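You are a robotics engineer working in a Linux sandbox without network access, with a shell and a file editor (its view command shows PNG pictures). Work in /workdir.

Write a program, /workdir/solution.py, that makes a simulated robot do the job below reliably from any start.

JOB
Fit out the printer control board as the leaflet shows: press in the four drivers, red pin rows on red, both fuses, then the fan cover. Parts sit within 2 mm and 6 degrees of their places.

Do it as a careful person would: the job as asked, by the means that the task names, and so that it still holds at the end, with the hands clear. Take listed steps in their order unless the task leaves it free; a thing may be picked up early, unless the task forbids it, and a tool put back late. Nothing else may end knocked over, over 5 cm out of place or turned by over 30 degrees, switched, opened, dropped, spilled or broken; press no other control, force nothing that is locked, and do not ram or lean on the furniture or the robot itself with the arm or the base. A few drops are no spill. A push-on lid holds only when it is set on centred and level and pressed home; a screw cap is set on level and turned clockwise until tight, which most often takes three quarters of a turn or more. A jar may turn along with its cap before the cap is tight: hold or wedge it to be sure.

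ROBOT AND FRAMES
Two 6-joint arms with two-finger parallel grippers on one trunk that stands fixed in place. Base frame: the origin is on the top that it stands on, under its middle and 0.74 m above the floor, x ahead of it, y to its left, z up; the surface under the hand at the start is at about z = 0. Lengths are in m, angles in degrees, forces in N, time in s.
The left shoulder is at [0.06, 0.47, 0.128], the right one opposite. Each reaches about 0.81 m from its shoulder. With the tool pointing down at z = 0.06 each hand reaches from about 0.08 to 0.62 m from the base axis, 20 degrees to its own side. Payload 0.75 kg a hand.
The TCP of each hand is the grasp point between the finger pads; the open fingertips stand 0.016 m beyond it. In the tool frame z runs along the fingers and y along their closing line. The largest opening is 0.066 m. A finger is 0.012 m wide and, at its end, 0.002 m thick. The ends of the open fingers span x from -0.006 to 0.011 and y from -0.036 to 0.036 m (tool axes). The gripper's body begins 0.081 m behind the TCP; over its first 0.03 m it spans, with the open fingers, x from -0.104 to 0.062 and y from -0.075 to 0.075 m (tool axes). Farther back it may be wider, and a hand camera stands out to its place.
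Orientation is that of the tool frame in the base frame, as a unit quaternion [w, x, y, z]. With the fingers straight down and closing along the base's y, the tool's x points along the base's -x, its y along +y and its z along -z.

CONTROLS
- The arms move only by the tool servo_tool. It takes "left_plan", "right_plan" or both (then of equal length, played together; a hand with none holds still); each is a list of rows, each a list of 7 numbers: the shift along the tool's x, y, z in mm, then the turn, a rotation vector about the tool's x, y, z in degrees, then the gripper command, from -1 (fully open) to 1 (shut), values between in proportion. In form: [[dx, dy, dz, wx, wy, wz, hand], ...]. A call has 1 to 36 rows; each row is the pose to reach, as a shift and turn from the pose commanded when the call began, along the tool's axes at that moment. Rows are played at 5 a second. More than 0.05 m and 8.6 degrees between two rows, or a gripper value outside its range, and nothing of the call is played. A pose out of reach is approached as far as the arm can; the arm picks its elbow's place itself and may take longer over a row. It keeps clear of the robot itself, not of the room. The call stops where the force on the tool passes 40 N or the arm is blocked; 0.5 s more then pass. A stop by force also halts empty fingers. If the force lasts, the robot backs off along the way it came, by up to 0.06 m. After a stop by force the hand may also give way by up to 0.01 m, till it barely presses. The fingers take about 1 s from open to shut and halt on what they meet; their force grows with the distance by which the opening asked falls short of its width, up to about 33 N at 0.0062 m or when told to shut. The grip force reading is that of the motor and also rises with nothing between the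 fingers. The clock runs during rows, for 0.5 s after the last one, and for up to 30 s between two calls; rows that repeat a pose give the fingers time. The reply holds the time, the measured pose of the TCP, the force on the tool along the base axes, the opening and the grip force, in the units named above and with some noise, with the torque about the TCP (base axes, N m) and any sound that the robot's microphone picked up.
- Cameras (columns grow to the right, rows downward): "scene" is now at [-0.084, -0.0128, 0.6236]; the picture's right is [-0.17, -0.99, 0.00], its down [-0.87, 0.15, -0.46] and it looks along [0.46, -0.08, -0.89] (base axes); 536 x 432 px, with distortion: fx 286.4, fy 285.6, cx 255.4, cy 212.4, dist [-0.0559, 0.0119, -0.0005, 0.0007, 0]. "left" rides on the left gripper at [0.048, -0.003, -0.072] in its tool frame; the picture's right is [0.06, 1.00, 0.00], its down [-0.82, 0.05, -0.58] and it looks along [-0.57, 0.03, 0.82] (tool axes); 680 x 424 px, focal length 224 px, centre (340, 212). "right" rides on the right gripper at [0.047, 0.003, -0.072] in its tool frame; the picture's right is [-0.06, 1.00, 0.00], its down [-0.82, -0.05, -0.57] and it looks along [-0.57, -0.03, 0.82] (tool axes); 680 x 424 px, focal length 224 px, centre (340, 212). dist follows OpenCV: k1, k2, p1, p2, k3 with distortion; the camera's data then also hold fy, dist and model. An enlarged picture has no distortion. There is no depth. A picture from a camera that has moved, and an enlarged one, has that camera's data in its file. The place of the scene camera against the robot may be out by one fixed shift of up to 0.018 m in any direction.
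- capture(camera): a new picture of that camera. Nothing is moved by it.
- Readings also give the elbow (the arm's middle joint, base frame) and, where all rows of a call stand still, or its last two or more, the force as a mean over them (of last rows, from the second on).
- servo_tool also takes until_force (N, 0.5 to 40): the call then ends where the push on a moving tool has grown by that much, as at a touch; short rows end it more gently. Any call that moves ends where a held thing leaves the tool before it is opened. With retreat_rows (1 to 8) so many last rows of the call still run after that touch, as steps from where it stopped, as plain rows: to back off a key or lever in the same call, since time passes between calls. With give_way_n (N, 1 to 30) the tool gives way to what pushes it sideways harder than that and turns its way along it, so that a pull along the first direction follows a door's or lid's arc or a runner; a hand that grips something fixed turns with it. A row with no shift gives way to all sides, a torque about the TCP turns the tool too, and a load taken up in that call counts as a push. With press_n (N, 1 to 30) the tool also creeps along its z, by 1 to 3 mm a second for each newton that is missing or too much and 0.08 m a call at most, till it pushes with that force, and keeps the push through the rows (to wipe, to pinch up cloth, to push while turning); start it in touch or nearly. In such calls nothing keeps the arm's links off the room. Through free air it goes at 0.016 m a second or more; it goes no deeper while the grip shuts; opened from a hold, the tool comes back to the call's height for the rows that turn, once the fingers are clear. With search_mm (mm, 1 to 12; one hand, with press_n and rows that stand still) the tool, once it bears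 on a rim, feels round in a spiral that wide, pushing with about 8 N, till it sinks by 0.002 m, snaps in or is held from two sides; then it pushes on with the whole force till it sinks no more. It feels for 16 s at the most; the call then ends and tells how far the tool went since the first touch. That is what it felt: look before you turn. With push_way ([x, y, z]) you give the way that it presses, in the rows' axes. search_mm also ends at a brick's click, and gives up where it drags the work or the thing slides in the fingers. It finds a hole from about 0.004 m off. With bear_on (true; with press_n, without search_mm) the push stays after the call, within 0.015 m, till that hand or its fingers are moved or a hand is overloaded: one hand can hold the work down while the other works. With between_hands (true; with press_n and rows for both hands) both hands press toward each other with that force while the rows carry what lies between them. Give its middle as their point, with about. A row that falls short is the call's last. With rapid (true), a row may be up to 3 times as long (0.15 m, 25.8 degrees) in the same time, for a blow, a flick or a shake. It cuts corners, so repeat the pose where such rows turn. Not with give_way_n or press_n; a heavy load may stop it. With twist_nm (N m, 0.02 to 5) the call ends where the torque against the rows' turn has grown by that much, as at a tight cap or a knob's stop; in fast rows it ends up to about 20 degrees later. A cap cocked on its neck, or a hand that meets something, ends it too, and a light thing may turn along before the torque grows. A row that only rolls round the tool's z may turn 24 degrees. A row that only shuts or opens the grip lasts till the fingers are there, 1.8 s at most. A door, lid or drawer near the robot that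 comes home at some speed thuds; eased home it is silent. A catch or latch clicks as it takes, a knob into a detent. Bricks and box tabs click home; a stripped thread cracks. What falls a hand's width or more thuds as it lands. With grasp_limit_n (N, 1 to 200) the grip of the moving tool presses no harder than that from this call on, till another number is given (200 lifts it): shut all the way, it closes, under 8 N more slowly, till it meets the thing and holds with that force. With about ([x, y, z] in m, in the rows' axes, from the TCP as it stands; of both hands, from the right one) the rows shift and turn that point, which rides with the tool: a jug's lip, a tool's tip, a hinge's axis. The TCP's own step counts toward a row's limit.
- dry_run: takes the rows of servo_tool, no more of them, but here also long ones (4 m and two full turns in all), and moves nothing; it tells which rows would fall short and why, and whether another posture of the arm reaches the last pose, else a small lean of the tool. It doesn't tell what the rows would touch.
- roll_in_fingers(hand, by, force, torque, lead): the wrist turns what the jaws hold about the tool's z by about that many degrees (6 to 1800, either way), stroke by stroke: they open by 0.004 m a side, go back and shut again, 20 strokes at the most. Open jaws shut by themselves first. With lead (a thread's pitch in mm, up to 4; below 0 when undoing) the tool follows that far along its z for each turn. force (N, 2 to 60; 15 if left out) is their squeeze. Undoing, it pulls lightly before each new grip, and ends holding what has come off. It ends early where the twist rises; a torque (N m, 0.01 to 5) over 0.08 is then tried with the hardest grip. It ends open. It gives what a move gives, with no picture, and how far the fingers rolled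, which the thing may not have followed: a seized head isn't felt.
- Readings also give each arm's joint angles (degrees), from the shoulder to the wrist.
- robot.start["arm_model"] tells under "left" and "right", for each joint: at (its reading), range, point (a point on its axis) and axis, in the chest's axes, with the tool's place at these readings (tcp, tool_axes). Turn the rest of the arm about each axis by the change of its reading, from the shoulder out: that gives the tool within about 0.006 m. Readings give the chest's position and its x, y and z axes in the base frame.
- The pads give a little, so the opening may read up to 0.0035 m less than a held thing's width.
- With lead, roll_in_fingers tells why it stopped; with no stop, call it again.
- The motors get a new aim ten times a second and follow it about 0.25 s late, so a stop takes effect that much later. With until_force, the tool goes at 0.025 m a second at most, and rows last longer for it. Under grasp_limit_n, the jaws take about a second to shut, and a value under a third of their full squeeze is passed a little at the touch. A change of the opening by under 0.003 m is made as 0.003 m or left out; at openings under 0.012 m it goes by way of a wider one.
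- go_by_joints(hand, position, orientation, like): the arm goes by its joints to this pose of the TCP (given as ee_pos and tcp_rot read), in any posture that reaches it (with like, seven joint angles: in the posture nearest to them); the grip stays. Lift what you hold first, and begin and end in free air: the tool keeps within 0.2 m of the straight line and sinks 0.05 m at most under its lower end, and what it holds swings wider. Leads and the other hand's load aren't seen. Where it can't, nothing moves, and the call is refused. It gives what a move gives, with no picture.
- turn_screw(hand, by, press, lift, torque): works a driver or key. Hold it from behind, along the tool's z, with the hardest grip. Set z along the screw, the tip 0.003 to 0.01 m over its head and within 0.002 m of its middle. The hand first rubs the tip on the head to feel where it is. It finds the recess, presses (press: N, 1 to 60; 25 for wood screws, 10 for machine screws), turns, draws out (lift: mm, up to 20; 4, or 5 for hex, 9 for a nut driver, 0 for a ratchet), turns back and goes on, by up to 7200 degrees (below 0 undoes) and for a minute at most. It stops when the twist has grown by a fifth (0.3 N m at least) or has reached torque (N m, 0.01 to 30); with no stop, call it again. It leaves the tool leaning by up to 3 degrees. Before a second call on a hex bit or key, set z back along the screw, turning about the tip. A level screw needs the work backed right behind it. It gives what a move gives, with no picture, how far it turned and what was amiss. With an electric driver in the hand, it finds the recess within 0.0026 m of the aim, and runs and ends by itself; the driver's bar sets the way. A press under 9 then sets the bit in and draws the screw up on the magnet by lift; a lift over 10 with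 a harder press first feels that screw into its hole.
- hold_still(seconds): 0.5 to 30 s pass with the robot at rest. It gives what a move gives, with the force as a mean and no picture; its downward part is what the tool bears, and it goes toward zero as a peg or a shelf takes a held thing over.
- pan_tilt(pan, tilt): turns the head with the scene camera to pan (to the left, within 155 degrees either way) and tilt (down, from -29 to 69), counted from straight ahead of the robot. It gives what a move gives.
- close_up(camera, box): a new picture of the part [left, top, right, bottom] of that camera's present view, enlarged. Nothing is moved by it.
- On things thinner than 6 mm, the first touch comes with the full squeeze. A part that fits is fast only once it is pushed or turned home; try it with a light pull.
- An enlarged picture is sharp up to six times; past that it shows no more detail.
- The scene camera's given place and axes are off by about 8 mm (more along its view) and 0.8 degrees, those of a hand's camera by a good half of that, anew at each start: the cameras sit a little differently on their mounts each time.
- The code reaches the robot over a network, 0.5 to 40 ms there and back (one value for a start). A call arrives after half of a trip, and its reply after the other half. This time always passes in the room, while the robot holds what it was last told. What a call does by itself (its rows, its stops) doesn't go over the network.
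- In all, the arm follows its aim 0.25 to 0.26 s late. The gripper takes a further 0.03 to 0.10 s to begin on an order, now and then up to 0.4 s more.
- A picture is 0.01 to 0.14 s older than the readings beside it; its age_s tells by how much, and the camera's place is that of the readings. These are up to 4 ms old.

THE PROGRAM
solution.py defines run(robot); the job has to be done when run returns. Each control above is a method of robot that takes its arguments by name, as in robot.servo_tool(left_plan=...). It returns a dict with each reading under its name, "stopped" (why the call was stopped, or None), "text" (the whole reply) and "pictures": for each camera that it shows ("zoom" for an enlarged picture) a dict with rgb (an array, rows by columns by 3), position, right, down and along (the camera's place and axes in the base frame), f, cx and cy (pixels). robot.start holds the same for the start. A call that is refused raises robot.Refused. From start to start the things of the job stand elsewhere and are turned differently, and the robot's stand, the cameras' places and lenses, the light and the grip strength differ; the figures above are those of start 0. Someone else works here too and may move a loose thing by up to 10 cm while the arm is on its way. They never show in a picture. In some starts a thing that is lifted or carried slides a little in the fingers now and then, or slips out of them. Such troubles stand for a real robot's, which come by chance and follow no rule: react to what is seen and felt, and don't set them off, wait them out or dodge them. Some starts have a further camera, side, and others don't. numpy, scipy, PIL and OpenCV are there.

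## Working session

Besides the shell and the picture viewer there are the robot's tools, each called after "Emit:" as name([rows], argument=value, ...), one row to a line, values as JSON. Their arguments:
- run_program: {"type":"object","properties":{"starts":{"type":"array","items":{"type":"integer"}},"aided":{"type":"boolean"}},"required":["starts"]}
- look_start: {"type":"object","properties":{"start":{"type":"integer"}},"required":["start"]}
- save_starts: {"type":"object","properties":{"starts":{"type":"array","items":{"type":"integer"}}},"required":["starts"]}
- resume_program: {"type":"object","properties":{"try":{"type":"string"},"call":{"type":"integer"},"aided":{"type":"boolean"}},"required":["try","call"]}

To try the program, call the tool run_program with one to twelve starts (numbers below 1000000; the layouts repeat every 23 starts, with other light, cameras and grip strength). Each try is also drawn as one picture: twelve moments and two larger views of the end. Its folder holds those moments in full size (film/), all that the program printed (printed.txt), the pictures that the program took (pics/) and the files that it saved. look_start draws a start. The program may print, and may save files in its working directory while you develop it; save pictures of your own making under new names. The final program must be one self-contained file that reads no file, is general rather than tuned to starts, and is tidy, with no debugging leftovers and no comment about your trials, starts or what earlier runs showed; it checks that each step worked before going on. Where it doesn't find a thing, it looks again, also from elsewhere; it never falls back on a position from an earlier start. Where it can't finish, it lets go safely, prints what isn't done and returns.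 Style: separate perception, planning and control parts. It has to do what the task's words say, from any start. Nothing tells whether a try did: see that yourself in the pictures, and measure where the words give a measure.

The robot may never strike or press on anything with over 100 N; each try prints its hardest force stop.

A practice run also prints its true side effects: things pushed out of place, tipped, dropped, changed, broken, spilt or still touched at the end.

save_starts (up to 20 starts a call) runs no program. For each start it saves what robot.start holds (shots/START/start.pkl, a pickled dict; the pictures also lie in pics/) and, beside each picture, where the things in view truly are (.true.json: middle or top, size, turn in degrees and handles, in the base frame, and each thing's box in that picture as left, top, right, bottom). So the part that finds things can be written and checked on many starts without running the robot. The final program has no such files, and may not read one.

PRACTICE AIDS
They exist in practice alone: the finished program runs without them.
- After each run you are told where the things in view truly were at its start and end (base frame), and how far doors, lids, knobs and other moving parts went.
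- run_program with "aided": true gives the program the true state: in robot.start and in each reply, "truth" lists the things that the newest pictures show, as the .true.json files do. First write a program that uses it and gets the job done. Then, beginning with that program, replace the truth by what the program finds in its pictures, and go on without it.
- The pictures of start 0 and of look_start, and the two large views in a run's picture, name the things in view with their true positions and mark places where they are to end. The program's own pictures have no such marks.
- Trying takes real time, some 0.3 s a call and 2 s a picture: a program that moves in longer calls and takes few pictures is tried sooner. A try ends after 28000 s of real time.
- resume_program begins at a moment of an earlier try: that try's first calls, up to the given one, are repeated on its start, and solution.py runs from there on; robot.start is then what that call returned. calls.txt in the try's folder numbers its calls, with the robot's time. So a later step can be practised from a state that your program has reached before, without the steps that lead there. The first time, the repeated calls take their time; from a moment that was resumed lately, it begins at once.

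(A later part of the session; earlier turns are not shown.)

```bash
cd /workdir; cat src/d_cameras.py
```

```text
# ======================================================================================
# Perception: the hand cameras, the board, and calibration of the arms against it
# ======================================================================================

def camera_pose(data):
    axes = np.column_stack([data["right"], data["down"], data["along"]])
    return pose(Rotation.from_matrix(axes).as_matrix(), data["position"])


def table_white(rgb):
    """White as bright as the table, from a picture in which the table is the commonest bright colour."""
    colours = rgb[:260:3, ::3].reshape(-1, 3).astype(np.float32) + 1
    colours = colours[colours.sum(1) > 0.5 * np.median(colours.sum(1))]
    tints = np.log(colours[:, ::2] / colours[:, 1:2])
    distances = np.linalg.norm(tints - np.log(TABLE_TINT[::2] / TABLE_TINT[1]), axis=1)
    chosen = distances < 0.3
    for _ in range(5):
        chosen = np.linalg.norm(tints - np.median(tints[chosen] if chosen.any() else tints, 0), axis=1) < 0.12
    return np.median(colours[chosen], 0) / TABLE_TINT


def fill_outline(canvas, pixels, value):
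    corners = np.round(np.clip(pixels, -30000, 30000) * 8).astype(np.int32)
    cv2.fillConvexPoly(canvas, cv2.convexHull(corners), value, shift=3)


class Eye:
    """The camera on one hand. mount is its calibrated pose in the tool frame."""

    def __init__(self, robot, arm):
        self.robot, self.arm = robot, arm
        self.read_mount = inverse(arm.read_tool) @ camera_pose(robot.start["pictures"][arm.side])
        self.mount = self.read_mount
        self.white = None

    def look(self):
        data = self.robot.capture(camera=self.arm.side)["pictures"][self.arm.side]
        if self.white is None:
            self.white = table_white(data["rgb"])
        return View(self, data)

    def joints(self, data):
        return self.arm.kinematics.solve(camera_pose(data) @ inverse(self.read_mount))[0]

    def aimed_at(self, point, distance, yaw, tilt):
        """The tool pose from which a point is seen at a distance, above the fingertips."""
        tool = pointing_down(point, yaw, tilt)
        return shifted(tool, -tool[:3, :3] @ (self.read_mount[:3, 3] + distance * unit([-0.2, 0, 1])))


class View:
    """A picture from one posture of an arm. While the arm stays there, parts of it can be enlarged."""

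    def __init__(self, eye, data):
        self.eye, self.picture, self.q = eye, Picture(data, eye.white), eye.joints(data)
        self.screens = [(Shape(finger_blocks(eye.arm.opening, 0.5), 20), np.eye(4))]

    @property
    def tool(self):
        return self.eye.arm.kinematics.forward(self.q + self.eye.arm.offsets)

    @property
    def camera(self):
        return self.tool @ self.eye.mount

    def past(self, shape, place):
        """The same view, knowing that a shape at a pose of the base frame may stand in the way."""
        view = copy.copy(self)
        view.screens = self.screens + [(shape, inverse(self.tool) @ place)]
        return view

    def hidden(self, points):
        """Which of these points (camera frame) the fingers or other screens stand in front of."""
        return np.any([shape.hides(inverse(self.eye.mount) @ place, points) for shape, place in self.screens], axis=0)

    def pixels(self, points):
        """Where points of the base frame lie in the picture, and which of them it shows."""
        local = apply(inverse(self.camera), np.reshape(points, (-1, 3)))
        pixels = self.picture.project(local)
        shown = self.picture.holds(pixels) & (local[:, 2] > 0.01)
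        shown[shown] = ~self.hidden(local[shown])
        return pixels.reshape(np.shape(points)[:-1] + (2,)), shown.reshape(np.shape(points)[:-1])

    def on_plane(self, pixels, height):
        """The points of a level plane that are seen at these pixels."""
        rays = self.picture.rays(pixels) @ self.camera[:3, :3].T
        return self.camera[:3, 3] + rays * (height - self.camera[2, 3]) / np.minimum(rays[..., 2:], -1e-3)

    def enlarge(self, points, border=0.0):
        """A close-up that takes in these points of the base frame, with a border (m) around them."""
        local = apply(inverse(self.camera), np.reshape(points, (-1, 3)))
        pixels = np.clip(self.picture.project(local), 0, self.picture.size)
        extent = np.ptp(pixels, axis=0) + 2 * border * self.picture.f / max(local[:, 2].mean(), 0.03)
        size = self.picture.size * np.clip(np.max(extent / self.picture.size), 1 / 6, 0.95)
        corner = np.clip((pixels.min(0) + pixels.max(0) - size) / 2, 0, self.picture.size - size)
        box = np.round(np.concatenate([corner, corner + size])).astype(int).tolist()
        data = self.eye.robot.close_up(camera=self.eye.arm.side, box=box)["pictures"]["zoom"]
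        self.q = self.eye.joints(data)
        return Picture(data, self.eye.white)

    def outline(self, blocks, border, picture=None):
        """The pixels of a picture that blocks (corners in the base frame) cover, with a border."""
        picture = picture or self.picture
        mask = np.zeros(picture.rgb.shape[:2], np.uint8)
        for corners in apply(inverse(self.camera), np.reshape(blocks, (-1, 8, 3))):
            if corners[:, 2].min() > 0.005:
                fill_outline(mask, picture.project(corners), 1)
        return cv2.dilate(mask, np.ones((2 * border + 1,) * 2)) > 0

    def accounted(self, picture):
        """The pixels of a picture that show the fingers, or the screens' colours where these belong."""
        mask = self.outline(self.fingers, 0, picture)
        for shape, place in self.screens[1:]:
            for colour in set(shape.materials) - {"dark", "metal"}:
                blocks = apply(self.tool @ place, shape.blocks[np.array(shape.materials) == colour])
                mask |= self.outline(blocks, 3, picture) & (picture.likeness(colour) > 0.5)
        return mask

    @property
    def fingers(self):
        return apply(self.tool, self.screens[0][0].corners)

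    def fit(self, shape, place, pictures, reaches, prior=belief(20, 15)):
        """Fits a shape from a guessed pose in the base frame."""
        return fit_shape(shape, inverse(self.camera) @ place, pictures, reaches, self.hidden, prior)


def sight_fingers(view):
    """The tool's pose in the camera's frame, from the open fingers seen against the table."""
    opening = view.eye.arm.opening
    shape, guess = Shape(finger_blocks(opening), 1.0), inverse(view.eye.mount)
    fits = [fit_shape(shape, shifted(guess, np.array([x, y, 0]) * MM), [view.picture], (5, 4, 3, 2, 1.5, 1),
                      prior=belief(8, 1))
            for x in (-4, 0, 4) for y in (-4, 0, 4)]
    best = max(fits, key=lambda fit: fit.quality * fit.count)
    tips = [apply(view.camera @ best.place, [4 * MM, side * (opening / 2 + 6 * MM), 6 * MM]) for side in (-1, 1)]
    pictures = [view.picture] + [view.enlarge(tip, 12 * MM) for tip in tips]
    return shape, fit_shape(shape, best.place, pictures, (1, 0.8, 0.5, 0.3), prior=belief(8, 1))


def sight_board(view, guess, leeway, yaws=(-4, 0, 4)):
    """The fit of the board within leeway (m) of a guessed pose, turned by any of these yaws; or None."""
    picture = view.enlarge(apply(guess, BOARD.corners), leeway)
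    places = [inverse(view.camera) @ guess @ pose(turn(Z, yaw)) for yaw in yaws]
    ranked = scan(BOARD, places, picture, 2 * MM, leeway, view.outline(view.fingers, 0, picture))
    fits = [view.fit(BOARD, view.camera @ place, [picture], (8, 6, 4, 3, 2, 1.5, 1), belief(40, 8))
            for _, place in ranked[:2 + len(yaws) // 12]]
    best = max(fits, key=lambda fit: fit.quality * fit.count, default=None)
    if best is None or best.quality < 0.5 or best.count < 120:
        return None
    return view.fit(BOARD, view.camera @ best.place, [picture], (1, 0.6, 0.5))


def search_board(view):
    """Looks for the board at the dark patches of the table. Returns its fit or None."""
    cell = 5 * MM
    grid = np.stack(np.meshgrid(np.arange(0.1, 0.55, cell), np.arange(-0.35, 0.35, cell), [0.0], indexing="ij"), -1)
    pixels, shown = view.pixels(grid[:, :, 0])
    dark, blue, table = (sample(view.picture.likeness(name), pixels) * shown for name in ("dark", "blue", "table"))
    score = ndimage.uniform_filter(dark + 0.5 * blue - 2 * table, 19) + 1.5 * ndimage.uniform_filter(table, 55)
    peaks = np.argwhere(score == ndimage.maximum_filter(score, 19))
    for peak in sorted(peaks, key=lambda peak: -score[tuple(peak)])[:3]:
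        fit = sight_board(view, pose(None, grid[tuple(peak)][0]), 45 * MM, range(0, 360, 10))
        if fit:
            return fit
    return None


class Calibration:
    """Finds the joints' offsets, the cameras' mounts and the board's pose that explain all sightings."""

    def __init__(self, eyes):
        self.eyes = eyes
        self.sightings = []
        self.board = None
        self.values = np.zeros(3 + 12 * len(eyes))

    def add(self, eye, q, shape, fit):
        """A sighting of the board from joint angles q, or of the fingers if q is None."""
        floor = np.array([0.3 * MM] * 3 + [0.0015] * 3) * (1 if q is not None else 0.4)
        spread = np.linalg.inv(fit.information + np.eye(6)) + np.diag(floor ** 2)
        self.sightings.append((eye, q, shape.middle, fit.place, np.linalg.cholesky(np.linalg.inv(spread)).T))
        if q is not None and self.board is None:
            board = eye.arm.kinematics.forward(q) @ eye.mount @ fit.place
            self.values[:3] = board[0, 3], board[1, 3], math.atan2(board[1, 0], board[0, 0])
        self.misses(least_squares(self.misses, self.values, x_scale=0.01, loss="soft_l1", f_scale=2.0, max_nfev=12).x)

    def misses(self, values):
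        """Adopts the values and tells how badly they fit."""
        self.values = values
        misses = []
        for eye, own in zip(self.eyes, values[3:].reshape(-1, 12)):
            eye.arm.offsets, eye.mount = own[:6], eye.read_mount @ pose(rot(own[6:9]), own[9:])
            misses.append(own / ([0.05] * 6 + [0.009] * 3 + [5 * MM] * 3))
        for eye, q, middle, place, weights in self.sightings:
            expected = inverse(eye.mount)
            if q is not None:
                self.board = pose(rot(Z * values[2]), [values[0], values[1], 0])
                expected = expected @ inverse(eye.arm.kinematics.forward(q + eye.arm.offsets)) @ self.board
            misses.append(weights @ np.concatenate([apply(place, middle) - apply(expected, middle),
                                                    rotvec(place @ inverse(expected))]))
        return np.concatenate(misses)
```

```bash
cd /workdir; cat src/b_vision.py src/c_models.py
```

```text
# ======================================================================================
# Perception: colours, block models and their fit to pictures
# ======================================================================================

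TABLE_TINT = np.array([1.0, 0.83, 0.60], np.float32)    # the wood under white light

# name: hue, its tolerance (degrees), ranges of saturation and of brightness (the table's is 1)
MATERIALS = {
    "table": (33, 14, (0.27, 0.62), (0.13, 3.0)),
    "red": (0, 14, (0.42, 1.1), (0.13, 3.0)),
    "blue": (219, 17, (0.42, 1.1), (0.20, 3.0)),
    "green": (132, 28, (0.33, 1.1), (0.13, 3.0)),
    "purple": (275, 28, (0.28, 1.1), (0.14, 3.0)),
    "white": (0, 999, (-1.0, 0.21), (0.33, 3.0)),
    "metal": (0, 999, (-1.0, 0.23), (0.20, 3.0)),
    "gold": (45, 14, (0.60, 1.1), (0.15, 3.0)),
    "dark": (0, 999, (-1.0, 1.1), (-1.0, 0.40)),
    "finger": (0, 999, (-1.0, 1.1), (-1.0, 0.42)),
}
MATERIAL_INDEX = {name: i for i, name in enumerate(MATERIALS)}


def soft_within(values, low, high, softness):
    return np.clip(np.minimum(values - low, high - values) / softness + 0.5, 0, 1)


class Picture:
    """A picture of a hand camera; white holds the channel values of white that is as bright as the table."""

    def __init__(self, data, white):
        self.rgb = data["rgb"].astype(np.float32) / white
        self.f = data["f"]
        self.centre = np.array([data["cx"], data["cy"]]) - 0.5
        self.size = np.array(self.rgb.shape[1::-1])
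        self._maps = {}
        self._hsv = None

    def project(self, points):
        return points[..., :2] / np.maximum(points[..., 2:], 1e-4) * self.f + self.centre

    def rays(self, pixels):
        flat = (np.asarray(pixels, float) - self.centre) / self.f
        return np.concatenate([flat, np.ones_like(flat[..., :1])], axis=-1)

    def holds(self, pixels, margin=0):
        return np.all((pixels >= margin) & (pixels <= self.size - 1 - margin), axis=-1)

    def likeness(self, material):
        """For each pixel, from 0 to 1, how much it looks like the material."""
        if material not in self._maps:
            if self._hsv is None:
                self._hsv = cv2.split(cv2.cvtColor(cv2.GaussianBlur(self.rgb, (0, 0), 0.7) + 0.015, cv2.COLOR_RGB2HSV))
            hue, saturation, value = self._hsv
            centre, tolerance, saturations, values = MATERIALS[material]
            self._maps[material] = (soft_within((hue - centre + 180) % 360 - 180, -tolerance, tolerance, 10)
                                    * soft_within(saturation, *saturations, 0.10)
                                    * soft_within(value, *values, 0.08)).astype(np.float32)
        return self._maps[material]

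    def edges(self, blur=1.5):
        """For each pixel the way that its edge runs, as a doubled angle; clear edges have length 1 in any light."""
        if blur not in self._maps:
            root = cv2.GaussianBlur(np.sqrt(self.rgb + 0.02), (0, 0), blur)
            gx, gy = (cv2.Sobel(root, -1, *order) * blur for order in ((1, 0), (0, 1)))
            xx, xy, yy = ((a * b).sum(2) for a, b in ((gx, gx), (gx, gy), (gy, gy)))
            self._maps[blur] = np.dstack([xx - yy, 2 * xy]) / (xx + yy + 0.03)[..., None]
        return self._maps[blur]


def sample(image, pixels):
    """The image's values at fractional pixels, given as rows x columns x 2."""
    pixels = pixels.astype(np.float32)
    return cv2.remap(image, pixels[..., 0], pixels[..., 1], cv2.INTER_LINEAR, borderMode=cv2.BORDER_REPLICATE)


class Shape:
    """A rigid thing made of blocks: (material, x range, y range, z range) in mm.

    Two more ranges give x and y at the second z, for a block that tapers. A material that ends
    in "?" takes up room, but its edges are not looked for.
    """

    FACES = [(0, 3, 1, 2), (4, 7, 6, 5), (0, 5, 4, 1), (2, 7, 3, 6), (0, 6, 2, 4), (1, 7, 5, 3)]
    EDGES = [(a, a | bit) for bit in (1, 2, 4) for a in range(8) if not a & bit]

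    def __init__(self, blocks, spacing):
        self.materials = [block[0].rstrip("?") for block in blocks]
        self.kinds = np.array([MATERIAL_INDEX[name] for name in self.materials] + [-1])
        self.blocks = np.array([self.block_corners(*block[1:]) for block in blocks]) * MM
        self.corners = self.blocks.reshape(-1, 3)
        self.middle = (self.corners.min(0) + self.corners.max(0)) / 2
        self.radius = np.linalg.norm(self.corners - self.middle, axis=1).max()
        quads = self.blocks[:, self.FACES] / MM
        normals = unit(np.cross(quads[:, :, 1] - quads[:, :, 0], quads[:, :, 3] - quads[:, :, 2]))
        normals *= np.sign(np.sum(normals * (quads.mean(2) - quads.mean((1, 2))[:, None]), -1, keepdims=True))
        self.normals = normals.transpose(1, 0, 2).astype(np.float32)
        self.offsets = np.sum(normals * quads.mean(2), -1).T * MM
        spots = [(index, a, b, (step + 0.5) / count)
                 for index, block in enumerate(blocks) if not block[0].endswith("?") for a, b in self.EDGES
                 for count in [int(np.linalg.norm(self.blocks[index, a] - self.blocks[index, b]) / spacing / MM + 0.4)]
                 for step in range(count)]
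        self.owners, self.starts, self.ends, self.shares = map(np.array, zip(*spots))
        spans = self.blocks[self.owners, self.ends] - self.blocks[self.owners, self.starts]
        self.edge_points = self.blocks[self.owners, self.starts] + self.shares[:, None] * spans
        self.directions = unit(spans)

    @staticmethod
    def block_corners(xs, ys, zs, far_xs=None, far_ys=None):
        levels = ((xs, ys), (far_xs or xs, far_ys or ys))
        return [(levels[k][0][i], levels[k][1][j], zs[k]) for i in (0, 1) for j in (0, 1) for k in (0, 1)]

    def cast(self, place, rays):
        """Depth, block (-1 for none) and face that camera rays meet, with the shape at a place."""
        origin = -place[:3, :3].T @ place[:3, 3]
        rates = (rays @ place[:3, :3]).astype(np.float32) @ self.normals.transpose(0, 2, 1) + np.float32(1e-9)
        depths = (self.offsets - self.normals @ origin).astype(np.float32)[:, None] / rates
        entries = np.where(rates < 0, depths, np.float32(-1))
        near = entries.max(0)
        near[(near > np.where(rates < 0, np.float32(9), depths).min(0)) | (near < 0)] = np.inf
        block = near.argmin(1)
        rows = np.arange(len(rays))
        depth = near[rows, block]
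        return depth, np.where(np.isfinite(depth), block, -1), entries[:, rows, block].argmax(0)

    def hides(self, place, points):
        """Which of these points (camera frame) the shape stands in front of."""
        return self.cast(place, points)[0] < 0.995


@dataclass
class Edges:
    """Points on the edges of a shape that a picture should show, with the materials on their two sides."""
    picture: Picture
    index: np.ndarray
    before: np.ndarray
    after: np.ndarray


def edge_lines(shape, place, picture, index):
    points = apply(place, shape.edge_points[index])
    pixels = picture.project(points)
    along = unit(picture.project(points + 0.1 * MM * shape.directions[index] @ place[:3, :3].T) - pixels)
    return points, pixels, np.column_stack([-along[:, 1], along[:, 0]])


def visible_edges(shape, place, picture, hidden=None):
    index = np.arange(len(shape.edge_points))
    points, pixels, normals = edge_lines(shape, place, picture, index)
    keep = picture.holds(pixels, 5) & (points[:, 2] > 0.01)
    if hidden is not None:
        keep[keep] = ~hidden(points[keep])
    index, points, pixels, normals = index[keep], points[keep], pixels[keep], normals[keep]
    side = normals * (0.06 * MM * picture.f / points[:, 2:])
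    depth_a, block_a, face_a = shape.cast(place, picture.rays(pixels - side))
    depth_b, block_b, face_b = shape.cast(place, picture.rays(pixels + side))
    before, after = shape.kinds[block_a], shape.kinds[block_b]
    in_front = np.abs(np.minimum(depth_a, depth_b) - points[:, 2]) < 0.5 * MM
    own = (block_a == shape.owners[index]) | (block_b == shape.owners[index])
    stepped = np.maximum(depth_a, depth_b) > points[:, 2] + 2 * MM
    keep = in_front & own & ((before != after) | (face_a != face_b) | stepped)
    return Edges(picture, index[keep], before[keep], after[keep])


def find_edges(shape, place, edges, reach, sharp):
    """Looks across each edge for the step between its two materials or, if sharp, for the steepest change.

    Returns for each edge point where the step lies, the normal and a weight from 0 to 1.
    """
    picture = edges.picture
    points, pixels, normals = edge_lines(shape, place, picture, edges.index)
    stride = np.maximum(reach * picture.f / points[:, 2] / 8, 0.5)
    steps = np.arange(-11, 12)
    track = pixels[:, None] + normals[:, None] * (stride[:, None] * steps)[..., None]
    sides = np.zeros((2,) + track.shape[:2], np.float32)
    for material in set(shape.materials):
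        kind = MATERIAL_INDEX[material]
        for values, kinds in zip(sides, (edges.before, edges.after)):
            if np.any(kinds == kind):
                values[kinds == kind] = sample(picture.likeness(material), track[kinds == kind])
    plain = [(kinds < 0) | (kinds == MATERIAL_INDEX["dark"]) for kinds in (edges.before, edges.after)]
    for this, other in ((0, 1), (1, 0)):
        rows = plain[this] & ~plain[other]
        sides[this][rows] = 1 - sides[other][rows]
    contrast = sides[0] - sides[1]
    response = np.clip(sum(contrast[:, 3 - k:20 - k] - contrast[:, 3 + k:20 + k] for k in (1, 2, 3)) / 5, 0, 1)
    if sharp:
        colours = np.sqrt(np.maximum(sample(picture.rgb, track), 0) + 0.02)
        change = np.linalg.norm(colours[:, 4:21] - colours[:, 2:19], axis=2)
        fitting = np.where((edges.before == edges.after)[:, None], 0.5 * sides[0][:, 3:20], 0.15 + response)
        response = change / (change.max(1, keepdims=True) + 0.06) * np.minimum(fitting, 1)
    best = (response * (1 - 0.5 * (steps[3:20] / 8) ** 2)).argmax(1).clip(1, 15)
    rows = np.arange(len(best))
    left, top, right = (response[rows, best + k] for k in (-1, 0, 1))
    fraction = np.clip((right - left) / (2 * np.maximum(2 * top - left - right, 1e-3)), -0.5, 0.5)
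    return pixels + normals * ((best - 8 + fraction) * stride)[:, None], normals, top


@dataclass
class Fit:
    """A shape's pose in the camera's frame, the share of its edges that were found there and their count."""
    place: np.ndarray
    quality: float = 0.0
    count: int = 0
    information: np.ndarray = None


def belief(millimetres, degrees, axes=np.eye(3)):
    """The information matrix of a pose that may be off by so much along and about each of three axes."""
    spreads = np.concatenate([np.multiply(millimetres, [MM] * 3), np.radians(np.multiply(degrees, [1] * 3))])
    both = np.kron(np.eye(2), axes)
    return both @ np.diag(spreads ** -2) @ both.T


def fit_shape(shape, place, pictures, reaches, hidden=None, prior=belief(20, 15)):
    """Moves a shape from a guessed place until its edges lie on those in pictures of one camera pose.

    reaches are the search distances (mm) of the rounds; prior is the belief in the guess.
    """
    guess, result = place, Fit(place)
    for reach in np.array(reaches) * MM:
        views = [visible_edges(shape, place, picture, hidden) for picture in pictures]
        views = [edges for edges in views if len(edges.index) >= 6]
        if not views:
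            return Fit(place)
        found = [find_edges(shape, place, edges, reach, reach <= 0.6 * MM) for edges in views]
        local = np.vstack([shape.edge_points[edges.index] for edges in views])
        targets = np.vstack([edges.picture.rays(f[0])[:, :2] for edges, f in zip(views, found)])
        normals, weights = np.vstack([f[1] for f in found]), np.concatenate([f[2] for f in found])
        pixel = np.concatenate([np.full(len(edges.index), 1 / edges.picture.f) for edges in views])
        for scale in (0.6, 0.35, 0.2, 0.2):
            points = apply(place, local)
            pivot = apply(place, shape.middle)
            flat = points[:, :2] / points[:, 2:]
            misses = np.sum((targets - flat) * normals, 1) * points[:, 2]
            spread = np.maximum(scale * reach, 0.6 * pixel * points[:, 2])
            gradient = np.column_stack([normals, -np.sum(flat * normals, 1)])
            jacobian = np.hstack([gradient, np.cross(points - pivot, gradient)])
            strength = weights / (1 + (misses / spread) ** 2) ** 2 / (3 * spread) ** 2
            information = jacobian.T @ (jacobian * strength[:, None])
            strayed = np.concatenate([pivot - apply(guess, shape.middle), rotvec(place[:3, :3] @ guess[:3, :3].T)])
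            step = np.linalg.solve(information + prior, jacobian.T @ (strength * misses) - prior @ strayed)
            rotation = rot(step[3:])
            place = pose(rotation, pivot + step[:3] - rotation @ pivot) @ place
        outline = np.concatenate([edges.before != edges.after for edges in views])
        agreed = np.minimum(weights * 2, 1) * (np.abs(misses) < 2 * spread)
        result = Fit(place, float(agreed[outline].mean()) if outline.any() else 0.0, int(agreed.sum()), information)
    return result


def edge_supports(shape, place, picture, hidden, shifts):
    """How well, up to 1, the picture's edges bear out a shape's pose under each shift, and at how many points.

    Colours play no part.
    """
    index = visible_edges(shape, place, picture, hidden).index
    if len(index) < 30:
        return np.zeros(len(shifts)), 0
    points, _, normals = edge_lines(shape, place, picture, index)
    ways = np.column_stack([normals[:, 0] ** 2 - normals[:, 1] ** 2, 2 * normals[:, 0] * normals[:, 1]])
    across = 1 - np.sum(unit(points) * (shape.directions[index] @ place[:3, :3].T), 1) ** 2      # 0 if seen end-on
    seen = sample(picture.edges(), picture.project(points + shifts[:, None]))
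    return np.sum(seen * ways, 2) @ across / across.sum(), across.sum()


def edge_support(shape, place, picture, hidden):
    supports, count = edge_supports(shape, place, picture, hidden, np.zeros((1, 3)))
    return float(supports[0]), count


def scan(shape, places, picture, cell, leeway, unseen=False):
    """Slides the shape's coloured silhouette, at each of some places, over the picture by up to leeway (m).

    Returns (score, place) pairs, the best first. A score is the area (mm^2) that fits less that which does not;
    unseen pixels count for nothing.
    """
    depth = apply(places[0], shape.middle)[2]
    zoom = min(depth / (cell * picture.f), 1.0)
    pad = int((leeway + 2 * shape.radius) * picture.f * zoom / depth) + 2
    size = np.maximum(np.round(picture.size * zoom).astype(int), 1)
    zoom = size / picture.size
    gains = {}
    for material in set(shape.materials) - {"dark"}:
        gain = picture.likeness(material) - 0.35 - 0.25 * picture.likeness("table") + 0.2 * picture.likeness("dark")
        gain = np.where(unseen, np.float32(0), gain)
        gains[MATERIAL_INDEX[material]] = np.pad(cv2.resize(gain, tuple(size), interpolation=cv2.INTER_AREA), pad)
    slack = int(leeway * picture.f * zoom[0] / depth) + 1
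    results = []
    for place in places:
        corners = (picture.project(apply(place, shape.corners)) + 0.5) * zoom - 0.5
        low = np.maximum(np.floor(corners.min(0)).astype(int), slack - pad)
        high = np.minimum(np.ceil(corners.max(0)).astype(int) + 1, size + pad - slack)
        if np.any(high <= low):
            continue
        grid = np.stack(np.meshgrid(np.arange(low[0], high[0]), np.arange(low[1], high[1])), axis=-1)
        kinds = shape.kinds[shape.cast(place, picture.rays((grid.reshape(-1, 2) + 0.5) / zoom - 0.5))[1]]
        window = tuple(slice(low[i] + pad - slack, high[i] + pad + slack) for i in (1, 0))
        total = sum(cv2.matchTemplate(gain[window], (kinds == kind).reshape(grid.shape[:2]).astype(np.float32),
                                      cv2.TM_CCORR) for kind, gain in gains.items())
        row, column = np.unravel_index(total.argmax(), total.shape)
        middle = apply(place, shape.middle)
        moved = picture.rays(picture.project(middle) + (np.array([column, row]) - slack) / zoom) * middle[2]
        area = (middle[2] / (picture.f * zoom[0] * MM)) ** 2
        results.append((float(total[row, column]) * area, shifted(place, moved - middle)))
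    return sorted(results, key=lambda result: -result[0])



# ======================================================================================
# Perception: what the things look like (mm)
# ======================================================================================

def span(middle, half):
    return middle - half, middle + half


TIP = np.array([3.4, 0.0, 16.0]) * MM     # the middle of the fingers' end, in the tool frame


def finger_blocks(opening, grown=0.0):
    """The two fingers in the tool frame."""
    half, g = opening / MM / 2, grown
    blocks = []
    for s in (-1, 1):
        tip, knuckle, root = ((s * (half - g), s * (half + thick + g)) for thick in (0.64, 17.3, 22.0))
        blocks.append(("finger", (-0.5 - g, 9.35 + g), tip, (16 + g, -24), (-7.5 - g, 17.7 + g), knuckle))
        blocks.append(("finger?", (-7.5 - g, 17.7 + g), knuckle, (-24, -56), (-14 - g, 25 + g), root))
        blocks.append(("finger?", (-10, 23), (s * (half + 4), s * (half + 60)), (-36, -54), (-45, 40), None))
    return blocks


def driver_blocks(colour):
    """Pin rows along x, the red one at +y; z = 0 is where the headers sit on the socket."""
    length = span(0, 10.17)
    blocks = [(colour, length, span(0, 7.6), (2.5, 4.07)), ("dark?", span(0, 6.8), span(0, 3.6), (4.07, 15.5))]
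    blocks += [(colour, span(0, 7.0), span(y, 0.6), (4.07, 16.0)) for y in (-4.2, -1.4, 1.4, 4.2)]
    for stripe, s in (("red", 1), ("blue", -1)):
        blocks += [(stripe, length, (s * 5.2, s * 7.6), heights) for heights in ((0, 2.5), (4.07, 5.3))]
        blocks += [("gold", span((i - 3.5) * 2.54, 0.45), span(s * 6.35, 0.45), (-6.0, 0)) for i in range(8)]
    return blocks


def fuse_blocks(colour):
    """Blades side by side along y; z = 0 is where the body sits on the socket."""
    blocks = [(colour, span(0, 2.0), span(0, 9.0), (0, 10.25)), (colour, span(0, 2.55), span(0, 9.55), (10.25, 12.2))]
    for s in (1, -1):
        blocks.append(("metal", span(0, 0.45), (s * 1.95, s * 7.25), (-5.25, 0)))
        blocks.append(("metal", span(0, 0.45), (s * 1.95, s * 7.25), (-5.25, -6.5), span(0, 0.2), (s * 2.65, s * 6.55)))
    return blocks


def cover_blocks():
    """A bridge along y with the fan on top; z = 0 is the underside of its feet."""
    width = span(0, 24.0)
    blocks = [("red", width, span(0, 88.0), (44, 48)), ("dark", span(0, 20), span(0, 20), (48, 58))]
    for y in (-83, 83):
        blocks += [("red", width, span(y, 5.0), (16, 44)), ("red", width, span(y, 6.5), (0, 16))]
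    return blocks


DRIVER_SOCKETS = [(18.0, y, 19.1) for y in (48, 16, -16, -48)]
FUSE_SOCKETS = [(-34.0, y, 19.0) for y in (45, 5)]
COVER_SEAT = (18.0, 0.0, 3.5)


def board_blocks():
    """The origin is on the table under the middle of the base plate; the fuse sockets are toward -x."""
    pcb = 10.6
    blocks = [("metal", span(0, 61.7), span(0, 93.7), (0, 3.5)), ("dark", span(0, 51.8), span(0, 74.75), (9.0, pcb)),
              ("green", (-49.9, -40.1), (-64.0, -46.1), (pcb, 21.3)), ("dark?", span(-28, 4), (-64, -47), (pcb, 22))]
    for (x, y, top), label in zip(DRIVER_SOCKETS, ("white", "white", "purple", "green")):
        blocks += [(label, (-9.6, 1.6), span(y, 9.1), (pcb, pcb + 0.02)),
                   ("white", (42.15, 48.05), span(y, 6.2), (pcb, 17.3)),
                   ("dark?", span(x, 12.4), span(y, 7.24), (pcb, top - 1.3))]
        for stripe, s in (("red", 1), ("blue", -1)):
            rail = (y + s * 7.25, y + s * 9.9)
            blocks += [(stripe, span(x, 10.1), rail, (top - 1.2, top), span(x, 10.1), (y + s * 8.0, y + s * 9.9)),
                       (stripe + "?", span(x, 10.1), rail, (pcb, top - 1.2)),
                       ("dark?", (x + s * 10.1, x + s * 12.4), span(y, 9.9), (pcb, top))]
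    blocks += [("dark", span(x, 4.1), span(y, 10.85), (pcb, top)) for x, y, top in FUSE_SOCKETS]
    return blocks + [("metal?", span(COVER_SEAT[0], 3), span(y, 3), (3.5, 15.8)) for y in (-83, 83)]


BOARD = Shape(board_blocks(), 3.0)


def robot_blocks(shoulders):
    """The corners, in the base frame, of the camera's mast and of the arms' bases. Each is a stack of round pillars."""
    pillars = [((0, 0), radius, top) for radius, top in ((50, 15), (40, 50), (24, 800))]
    pillars += [(shoulder, radius, top) for shoulder in shoulders for radius, top in ((104, 25), (72, 85), (52, 170))]
    return np.vstack([apply(pose(turn(Z, yaw), [*spot[:2], 0]),
                            np.array(Shape.block_corners(span(0, radius), span(0, 0.42 * radius), (0, top))) * MM)
                      for spot, radius, top in pillars for yaw in (0, 45, 90, 135)])


@dataclass(frozen=True)
class Grip:
    """A box (mm) to pinch by its faces across one axis, the opening with which to come, and how low the fingers may go."""
    box: tuple
    axis: int
    opening: float
    lowest: float = -99.0

    @property
    def width(self):
        return np.ptp(self.box[self.axis])


@dataclass(eq=False)
class Model:
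    """A sort of part. rests are the ways it lies on a table; from each of its landings it settles safely into one."""
    name: str
    colour: str
    shape: Shape
    rests: list
    landings: list
    grips: list
    symmetric: bool     # the same when turned half round
    lead_in: float      # how far above its seat it first meets the board
    catch: float        # how far above its seat it is safely in, and only a firm push takes it farther

    @property
    def large(self):
        return self.shape.radius > 40 * MM

    @property
    def slender(self):
        """Whether it would tip over under a push from above."""
        return np.ptp(self.shape.corners[:, 0]) < 0.5 * self.shape.corners[:, 2].max()

    def resting(self, rest, yaw, spot):
        """Its pose when it lies with its middle over a spot of a level surface."""
        rotation = turn(Z, yaw) @ rest
        return pose(rotation, [*(spot - rotation @ self.shape.middle)[:2],
                               spot[2] - (self.shape.corners @ rotation[2]).min()])

    def nearest_rest(self, place):
        """The orientation into which it sinks from a pose, on a level surface."""
        rest = max(self.rests, key=lambda rest: rest[2] @ place[2, :3])
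        return align(place[:3, :3] @ rest[2], Z) @ place[:3, :3]


def driver(colour):
    rests = [np.eye(3), turn(X, -105), turn(X, 105), turn(Y, 105), turn(Y, -105), turn(X, 180)]
    heat_sink, headers = (span(0, 7.0), span(0, 4.8), (5.0, 16.0)), (span(0, 10.17), span(0, 7.6), (0.5, 5.0))
    grips = [Grip(heat_sink, 0, 27, 7.3), Grip(heat_sink, 1, 22, 7.3), Grip(headers, 1, 26), Grip(headers, 0, 30)]
    landings = [turn(X, 14), turn(X, -14), *rests[1:5]]
    shape = Shape(driver_blocks(colour), 0.7)
    return Model(colour + " driver", colour, shape, rests, landings, grips, False, 6 * MM, 3 * MM)


def fuse(colour):
    rests = [turn(Y, 87), turn(Y, -87), turn(X, 87), turn(X, 180)]
    body, whole = (span(0, 2.0), span(0, 9.0), (0.0, 10.0)), (span(0, 1.2), span(0, 6.0), (-6.5, 12.2))
    grips = [Grip(body, 1, 28), Grip(body, 0, 15), Grip(whole, 2, 27)]
    shape = Shape(fuse_blocks(colour), 0.7)
    return Model(colour + " fuse", colour, shape, rests, rests[:2], grips, True, 6.5 * MM, 4.4 * MM)


def cover():
    rests = [np.eye(3), turn(Y, 90), turn(Y, -90), turn(Y, 180)]
    fan, bridge = (span(0, 14.0), span(0, 20.0), (48.0, 58.0)), (span(0, 24.0), span(0, 8.0), (44.0, 48.0))
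    grips = [Grip(fan, 1, 53, 49.0), Grip(bridge, 0, 61)]
    return Model("fan cover", "red", Shape(cover_blocks(), 2.5), rests, rests[:3], grips, True, 12.5 * MM, 2.5 * MM)


WHITE_DRIVER, PURPLE_DRIVER, GREEN_DRIVER = driver("white"), driver("purple"), driver("green")
RED_FUSE, BLUE_FUSE = fuse("red"), fuse("blue")
COVER = cover()

# The leaflet's steps: what goes where on the board
STEPS = [(label, model, pose(None, np.array(seat) * MM)) for label, model, seat in zip(
    ("driver X", "driver Y", "driver Z", "driver E", "10 A fuse", "15 A fuse", "fan cover"),
    (WHITE_DRIVER, WHITE_DRIVER, PURPLE_DRIVER, GREEN_DRIVER, RED_FUSE, BLUE_FUSE, COVER),
    DRIVER_SOCKETS + FUSE_SOCKETS + [COVER_SEAT])]
```

```bash
cd /workdir; cat src/i_job.py
```

```text
# ======================================================================================
# Control: the job
# ======================================================================================

ACTIONS, TROUBLES = 40, 6      # how many actions a step may take, and how many may go wrong, before it is given up


class Job:
    def __init__(self, robot):
        self.robot = robot
        self.arms = [Arm(robot, side) for side in ("right", "left")]
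        self.eyes = {arm: Eye(robot, arm) for arm in self.arms}
        self.calibration = Calibration(list(self.eyes.values()))
        self.scene = None
        self.working = None       # the arm that is over the table
        self.carrying = None      # the move whose thing is in the fingers
        self.upset = True         # whether the table has to be looked over anew
        self.searches = 0         # how often a part that was needed has not been found
        self.last_site = 0 * Z    # where a part was last worked on

    # ---- getting about -----------------------------------------------------------------

    def park(self, arm):
        self.travel(arm, pointing_down([0.27, arm.outward * 0.42, 0.2]), switch=False)

    def travel(self, arm, goal, carried=None, switch=True):
        """Takes a hand through free air to a pose, once the other arm is out of the way."""
        if switch and self.working is not arm:
            if self.working:
                self.park(self.working)
            self.working = arm
        way = plan_way(arm, self.scene.relief(), goal, carried) if self.scene else [arm.joints_for(goal)]
        if way is None:
            raise Interrupted("no free way")
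        arm.follow(way)
        if gap(arm.tool, goal)[0] > 11 * MM:
            note('TRAVEL OFF', gap(arm.tool, goal), goal[:3, 3])
            arm.synchronise()
            arm.follow(way[-1:])

    def view_from(self, arm, tool):
        """A view from a tool pose, or None if the arm cannot get there."""
        if arm.reach(tool)[1] < 0.07 or crowding(arm, tool) > 0:
            return None
        if self.scene and min(clearances(self.scene.relief(), tool, arm.WIDEST)) < 20 * MM:
            return None
        try:
            self.travel(arm, tool)
        except Interrupted as trouble:
            print(f"Leaving out a view: {trouble}")
            return None
        return self.eyes[arm].look()

    # ---- finding things ----------------------------------------------------------------

    def calibrate(self):
        """Finds the board and, from several views of it and of the fingers, each arm's true posture."""
        for arm in self.arms:
            self.park(arm)
        for arm, eye in self.eyes.items():
            side, calibration = arm.outward, self.calibration
            for x, y, yaw in ((0.29, 0.03, 90), (0.29, 0.14, 90), (0.3, 0.08, 0), (0.2, 0.08, 30), (0.38, 0.08, 150)):
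                view = self.view_from(arm, pointing_down([x, side * y, 0.2], -side * yaw))
                fit = view and (search_board(view) if calibration.board is None
                                else sight_board(view, calibration.board, 45 * MM))
                if fit:
                    calibration.add(eye, view.q, BOARD, fit)
                    break
            else:
                raise Interrupted("the board was not found")
            sightings = 0
            for x, y, yaw in ((0.16, 0.2, 60), (0.2, 0.28, 60), (0.24, 0.2, 90), (0.2, 0.14, 120), (0.34, 0.2, 45)):
                view = self.view_from(arm, pointing_down([x, side * y, 0.12], -side * yaw, -20))
                shape, fit = sight_fingers(view) if view else (None, None)
                if fit and fit.quality > 0.5:
                    calibration.add(eye, None, shape, fit)
                    sightings += 1 if fit.quality > 0.7 else 0.5
                if sightings >= 1.5:
                    break
            for yaw, tilt in ((90, 35), (135, 0), (180, -35), (180, 20), (45, 10), (0, 30), (-45, -30), (-90, -40)):
                view = self.view_from(arm, eye.aimed_at(calibration.board[:3, 3], 0.22, -side * yaw, tilt))
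                fit = view and sight_board(view, calibration.board, 25 * MM)
                if fit:
                    calibration.add(eye, view.q, BOARD, fit)
        self.scene = Scene(self.calibration.board, robot_blocks([arm.kinematics.shoulder for arm in self.arms]))

    def survey(self):
        """Looks over the table for the loose parts and for whatever else stands there."""
        scene, views = self.scene, []
        scene.loose, scene.doubtful = [], []
        for arm in sorted(self.arms, key=lambda arm: arm is not self.working):
            rows = (-0.02, 0.12, 0.26) if arm.outward > 0 else (-0.14, -0.27, -0.4)
            outlooks = ([(0.29, y, -arm.outward * 90, -10) for y in rows]
                        + [(0.4, rows[1], 0, -10), (0.3, rows[1], 0, -25), (0.17, rows[0], 0, -25)])
            for x, y, yaw, tilt in outlooks:
                view = self.view_from(arm, pointing_down([x, y, 0.19], yaw, tilt))
                if view:
                    scene.take_in(view)
                    views.append(view)
        scene.clutter = Relief.carve(views, scene.blocks())
        for arm in self.arms:
            arm.elbow_room = max(scene.bench_edge(arm.outward) - abs(arm.kinematics.shoulder[1]) - 0.025, 0.075)
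        if scene.missing():
            for large in (True, False):
                self.search(large)
            scene.clutter = Relief.carve(views, scene.blocks())

    def views_of(self, spot, distance, count):
        """Views of a spot from different sides, by the nearer arm first; each survey begins on another side."""
        sides = np.roll([(90, -15), (0, -20), (180, -20), (-90, -30), (45, 20)], -self.searches, axis=0)
        arms = sorted(self.arms, key=lambda arm: np.linalg.norm(arm.kinematics.shoulder - spot))
        views = (self.view_from(arm, self.eyes[arm].aimed_at(spot, distance, -arm.outward * yaw, tilt))
                 for arm in arms for yaw, tilt in sides)
        return itertools.islice(filter(None, views), count)

    def search(self, large):
        """Looks closely at the board and at all that the survey left in doubt, till no part of a size is missing."""
        scene = self.scene
        sites = [[spot] for spot in scene.doubts(large)]
        sites.insert(0 if scene.over_board(self.last_site, 30 * MM) else 2, scene.board_spots(large))
        for spots in sites:
            middle = np.mean(spots, axis=0)
            views = self.views_of(middle, 0.24 if large else 0.15 if len(spots) == 1 else 0.18, 2)
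            while any(model.large == large for model in scene.missing()) and (view := next(views, None)):
                note('doubt', middle * 1000)
                if middle[2] > 0:
                    scene.examine_seats(view, large)
                nearest = sorted(spots, key=lambda spot: np.linalg.norm(spot - self.last_site))
                if any([scene.examine(view, spot, large, any_pose=True) for spot in nearest]):
                    break

    def find_again(self, view, thing, leeway, prior=belief(20, 15)):
        """Updates a loose thing's pose from a view."""
        self.last_site = thing.middle
        place = track(self.scene.screened(view), thing.model, thing.place, leeway, prior)
        if place is None:
            raise Interrupted(f"the {thing.model.name} is not where it was")
        thing.place = settled(thing.model, place, view.camera)

    def true_seat(self, view, seat):
        """A seat as a view of the board shows it, which evens out what the calibration left over."""
        board = self.scene.board
        pictures = [view.enlarge(apply(board, BOARD.corners)), view.enlarge(seat[:3, 3], 25 * MM)]
        fit = view.fit(BOARD, board, pictures, (3, 2, 1.5, 1, 0.6, 0.5), belief(1.0, 0.4))
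        seen = view.camera @ fit.place @ inverse(board) @ seat
        note('board', round(fit.quality, 2), fit.count, (seen[:3, 3] - seat[:3, 3]) * 1000, np.degrees(rotvec(seen @ inverse(seat))))
        keep(view, BOARD, fit.place, pictures[1], 'seat')
        return seen if fit.quality > 0.5 and fit.count > 60 else seat

    # ---- handling ----------------------------------------------------------------------

    def approach(self, move):
        """From above the grasp, finds the thing anew. Returns whether it lay about where it was thought to."""
        arm, thing, before = move.arm, move.thing, move.thing.place
        self.travel(arm, shifted(thing.place @ move.grasp(), Z * RISE))
        self.find_again(self.eyes[arm].look(), thing, 14 * MM)
        distance, angle = gap(before, thing.place)
        note('again', distance * 1000, angle)
        return distance < 10 * MM and angle < 8

    def reach_round(self, move):
        """Lowers the open fingers round the thing and sees how it lies there. Returns whether it can be pinched."""
        arm, thing, grasp = move.arm, move.thing, move.grasp()
        goal = thing.place @ grasp
        corner = min(finger_points(0, (16,)), key=lambda point: goal[2, :3] @ point) * [1, 0, 1]
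        arm.grip(move.grasps.opening)
        arm.hover(goal, corner, 6 * MM)
        arm.line_up(goal, corner, 0.6 * MM, 1.5, 4)
        level = apply(goal, corner)[2]
        flat = np.ptp(thing.corners[:, 2]) < 11 * MM and level < thing.corners[:, 2].min() + 1.5 * MM
        arm.feel_down(corner, level - 3 * MM * flat, 2 * MM, 1.3)
        view = self.scene.screened(self.eyes[arm].look())
        picture = view.enlarge(thing.corners, 7 * MM)
        place = close_fit(view, picture, thing.model.shape, thing.place)
        if place is not None:
            thing.place = place
        elif move.seating and not thing.model.large:
            note('PICK UNSEEN')
            return False
        move.imprint = Imprint(view, picture, thing)
        planned, reached = (move.grasps.covered(tool[:3, 3], tool[:3, :3]) for tool in (grasp, inverse(thing.place) @ arm.tool))
        note('cover', planned, reached, (apply(arm.tool, corner) - apply(goal, corner)) * 1000, arm.reply['t'])
        if reached < (0.6 if move.seating else 0.35) * planned: note('PICK STALLED', planned, reached)
        return reached >= (0.6 if move.seating else 0.35) * planned

    def pick(self, move):
        """Takes the thing and lifts it. Returns whether the fingers got it by the faces that they were meant to."""
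        arm, thing, axis = move.arm, move.thing, move.grasps.grip.axis
        if self.reach_round(move):
            arm.grip(0)
            note('pick miss', 'opening', arm.opening)
        if not -5 * MM < arm.opening - move.grasps.width < 1.7 * MM:
            if arm.command > 0.9: note('PICK WIDTH', arm.opening)
            self.back_off(move)
            return False
        held = inverse(arm.tool) @ thing.place
        middle = apply(held, move.grasps.face.mean(0))
        move.held = pose(align(held[:3, axis] * np.sign(held[1, axis]), Y), middle * [1, 0, 1]) @ shifted(held, -middle)
        self.scene.loose.remove(thing)
        self.carrying, thing.snapped = move, False
        arm.line(shifted(arm.tool, Z * RISE))
        return True

    @staticmethod
    def back_off(move):
        """Opens the fingers and lifts them clear."""
        arm = move.arm
        arm.grip(move.grasps.opening)
        arm.line(shifted(arm.tool, Z * RISE), 5 * MM)
        arm.grip(arm.WIDEST)

    def check_hold(self, move):
        """Makes sure that the thing is in the fingers and sees whether it has slid. Returns the view."""
        arm, model = move.arm, move.thing.model
        if not move.holding:
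            raise Interrupted(f"the {model.name} is not in the fingers")
        view = self.eyes[arm].look()
        now, agreement = move.imprint.locate(view, move.held)
        note('held', arm.opening, agreement, (apply(now, model.shape.middle) - apply(move.held, model.shape.middle)) * 1000, np.degrees(rotvec(now @ inverse(move.held))))
        if agreement > 0.45:
            move.held = now
        elif move.seating:
            raise Interrupted(f"the {model.name} is not seen in the fingers")
        return view.past(model.shape, view.tool @ move.held)

    def bring(self, move, place):
        """Carries the held thing to above a pose."""
        self.last_site = place[:3, 3]
        self.travel(move.arm, shifted(place @ inverse(move.held), Z * RISE),
                    apply(move.held, move.thing.model.shape.corners))

    def let_go(self, move):
        move.thing.place = move.arm.tool @ move.held
        self.scene.loose.append(move.thing)
        self.carrying = None
        self.back_off(move)

    def set_down(self, move, place):
        """Lowers the held thing, from above a pose, till it rests, and lets go."""
        arm, point = move.arm, apply(move.held, move.thing.model.shape.middle)
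        goal = place @ inverse(move.held)
        arm.hover(goal, point, 7 * MM)
        arm.feel_down(point, apply(goal, point)[2] + 3 * MM, patience=2.5)
        arm.feel_down(point, apply(goal, point)[2] - 4 * MM)
        note('down', (apply(arm.tool, point) - apply(goal, point)) * 1000)
        self.let_go(move)
        thing = move.thing
        if thing.corners[:, 2].min() < 3 * MM:
            thing.place = thing.model.resting(thing.model.nearest_rest(thing.place), 0, thing.middle * [1, 1, 0])

    def insert(self, move):
        """Feels the held thing into its seat, as far as it goes with a light push, and lets go."""
        arm, model = move.arm, move.thing.model
        for offset in np.array([(0, 0, 0), (0, 0, 0), (1.2, 0, 0), (-1.2, 0, 0), (0, 1, 0), (0, -1, 0)]) * MM:
            for rise in (5 * MM, 3 * MM):
                seat = self.true_seat(self.check_hold(move), move.end)
                entry = seat @ pose(None, offset + Z * (model.lead_in - 1 * MM)) @ inverse(move.held)
                if min(clearances(self.scene.relief(), seat @ inverse(move.held), move.grasps.opening)) < -3 * MM:
                    raise Interrupted(f"the {model.name} has slid too far in the fingers")
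                point = apply(move.held, [0, 0, -model.lead_in])
                if arm.height(point) > seat[2, 3] + 8 * MM:
                    arm.hover(entry, point, 4.5 * MM, 5 * MM)
                miss = arm.line_up(entry, point, 0.3 * MM if rise < 4 * MM else 0.8 * MM)
            bottom, snaps = seat[2, 3] - model.lead_in, arm.snaps
            arm.feel_down(point, bottom + model.catch - 1 * MM, 1.5 * MM, 1.2)
            rep = lambda: apply(inverse(seat) @ arm.tool, point) * 1000 + Z * model.lead_in * 1000
            steps = [rep()]
            for force in (3, 5) if model.slender else (3, 5, 7):
                if arm.height(point) > bottom + model.catch:
                    arm.lean(arm.q, point, force)
                    steps.append(rep())
            note('insert', offset * 1000, miss * 1000, *steps, arm.reply.get('heard'))
            if model.slender and arm.height(point) < bottom + 4.7 * MM:
                self.check_hold(move)
                point = apply(move.held, [0, 0, -model.lead_in])
                note('after', rep(), np.degrees(rotvec(inverse(seat) @ arm.tool @ move.held)))
            if arm.height(point) < bottom + 4.7 * MM:
                move.thing.snapped = arm.snaps > snaps
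                self.let_go(move)
                move.thing.place = shifted(move.end, Z * (0 if move.thing.snapped else 2 * MM))
                return
            snap(self, arm, f'in{arm.reply["t"]:.0f}')
            arm.relax()
            arm.line(shifted(arm.tool, Z * 30 * MM), 5 * MM)
        raise Interrupted(f"the {model.name} does not go in")

    def inspect(self, arm, thing, seat):
        """Looks at a thing from over its seat. Returns the seat as seen, or None if the thing does not stand in it."""
        view = self.eyes[arm].look()
        self.find_again(view, thing, 4 * MM, UPRIGHT)
        seen = self.true_seat(view.past(thing.model.shape, thing.place), seat)
        P = inverse(seen) @ thing.place
        note('stands', P[:3, 3] * 1000, np.degrees(rotvec(P)))
        thing.place = seat @ inverse(seen) @ thing.place
        return seen if stands_in(thing, seat) else None

    def come_down(self, thing, seat, height, yaw, opening):
        """Lowers the fingertips to a height over a seat, or onto the thing in it. Returns the arm and the seat as seen."""
        arm, goal = plan_press(self.arms, self.scene.relief([thing]), seat, height, yaw, opening)
        self.travel(arm, shifted(goal, Z * RISE))
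        seen = self.inspect(arm, thing, seat)
        if seen is not None:
            goal = shifted(goal, seen[:3, 3] - seat[:3, 3])
            arm.grip(opening)
            arm.hover(goal, TIP, 6 * MM)
            arm.line_up(goal, TIP, 0.7 * MM, 2.0, 3)
            arm.feel_down(TIP, apply(goal, TIP)[2] - (0 if opening else 5 * MM))
        return arm, seen

    @staticmethod
    def bear_down(arm, thing):
        """Pushes harder and harder till the thing has snapped home and had a firm push. Returns how low the tips got."""
        q, snaps, steps = arm.q, arm.snaps, [apply(arm.tool, TIP)]
        for force in range(7, 32, 3):
            arm.lean(q, TIP, force)
            steps.append(apply(arm.tool, TIP))
            done, thing.snapped = thing.snapped, thing.snapped or arm.snaps > snaps
            if done and force > 15 or np.linalg.norm(arm.force) > 35:
                break
        lowest = arm.height(TIP)
        note('press', steps[0] * 1000, (np.array(steps)[1:, 2] - steps[0][2]) * 1000, force, thing.snapped, arm.opening, (steps[-1] - steps[0]) * 1000)
        arm.lean(q, TIP, 0, 3)
        return lowest

    def push_in(self, thing, seat):
        """Pushes in a slender thing that stands in its seat, holding it by its flat faces so that it cannot tip."""
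        arm, seen = self.come_down(thing, seat, 7 * MM, 90, 18 * MM)
        if seen is not None:
            arm.grip(0)
            if arm.opening > 1.5 * MM:
                self.bear_down(arm, thing)
            arm.grip(18 * MM)
            arm.line(shifted(arm.tool, Z * RISE), 5 * MM)
            arm.grip(arm.WIDEST)

    def press(self, thing, seat):
        """Presses on a thing that stands in its seat. Returns whether it is home."""
        top = thing.model.shape.corners[:, 2].max()
        arm, seen = self.come_down(thing, seat, top + 2 * MM, 0, 0.0)
        if seen is None:
            return False
        left = self.bear_down(arm, thing) - seen[2, 3] - top
        note('left', left * 1000)
        arm.line(shifted(arm.tool, Z * RISE))
        arm.grip(arm.WIDEST)
        return self.inspect(arm, thing, seat) is not None and left < (1.2 if thing.snapped else 0.5) * MM

    def put_back(self):
        """Sets down what is still held where it came from, and opens the hands."""
        move = self.carrying
        if move and move.holding:
            self.bring(move, move.thing.place)
            self.set_down(move, move.thing.place)
        self.carrying = None
        for arm in self.arms:
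            arm.grip(arm.WIDEST)

    def recover(self):
        """Gets back to empty hands and a known table."""
        self.put_back()
        if self.scene is None:
            self.calibrate()
        self.survey()
        self.upset = False
        note('survey', [m.name for m in self.scene.missing()], ' '.join(tell(t) for t in self.scene.loose))

    # ---- the steps ---------------------------------------------------------------------

    def shift(self, move):
        """Carries out a move, unless the thing turns out to lie otherwise than planned for."""
        note(tell(move.thing), tellm(move))
        move.arm.misses.append(move.thing.place @ move.grasp())
        if not self.approach(move):
            move.arm.misses.pop()
            return
        if not self.pick(move):
            return
        if not move.thing.model.large:
            self.scene.distrust(move.thing.middle)
        self.check_hold(move)
        self.bring(move, move.end)
        if move.seating:
            self.insert(move)
        else:
            self.check_hold(move)
            self.set_down(move, move.end)
        for arm in self.arms:
            arm.misses.clear()

    def advance(self, model, seat):
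        """Takes the next action toward seating a part."""
        scene = self.scene
        if not scene.of(model):
            self.searches += 1
            raise Interrupted(f"the {model.name} was not found")
        for thing in scene.of(model):
            if stands_in(thing, seat):
                if model.slender and not thing.snapped:
                    self.push_in(thing, seat)
                if stands_in(thing, seat) and self.press(thing, seat):
                    scene.loose.remove(thing)
                    scene.seated.append(Thing(model, seat, snapped=True))
                    note('DONE', model.name, self.working.reply['t'])
                return
        move = plan_step(scene, self.arms, model, seat)
        if move is None:
            raise Interrupted(f"the {model.name} cannot be reached")
        self.shift(move)

    def open_steps(self):
        return self.scene.open_steps() if self.scene else STEPS

    def work(self):
        """Works through the steps in their order, till all are done or one has gone wrong too often."""
        fewest, actions, troubles = len(STEPS), 0, 0
        while self.open_steps() and actions < ACTIONS and troubles <= TROUBLES:
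            actions += 1
            try:
                if self.upset:
                    self.recover()
                self.advance(*self.open_steps()[0][1:])
            except (Interrupted, self.robot.Refused) as trouble:
                print(f"Looking again: {trouble}")
                note('TROUBLE', self.working.reply['t'], trouble); self.scene and save_scene(self, f"scene{self.working.reply['t']:04.0f}.pkl")
                self.upset, troubles = True, troubles + 1
            if len(self.open_steps()) < fewest:
                fewest, actions, troubles = len(self.open_steps()), 0, 0

    def withdraw(self):
        """Leaves both hands empty and clear of the work."""
        for action in (self.put_back, *(functools.partial(self.park, arm) for arm in self.arms)):
            try:
                action()
            except (Interrupted, self.robot.Refused) as trouble:
                print(f"While withdrawing: {trouble}")


def run(robot):
    job = Job(robot)
    job.work()
    job.withdraw()
    left = [label for label, _, _ in job.open_steps()]
    print("Not done: " + ", ".join(left) if left else "All parts are pressed home.")
```

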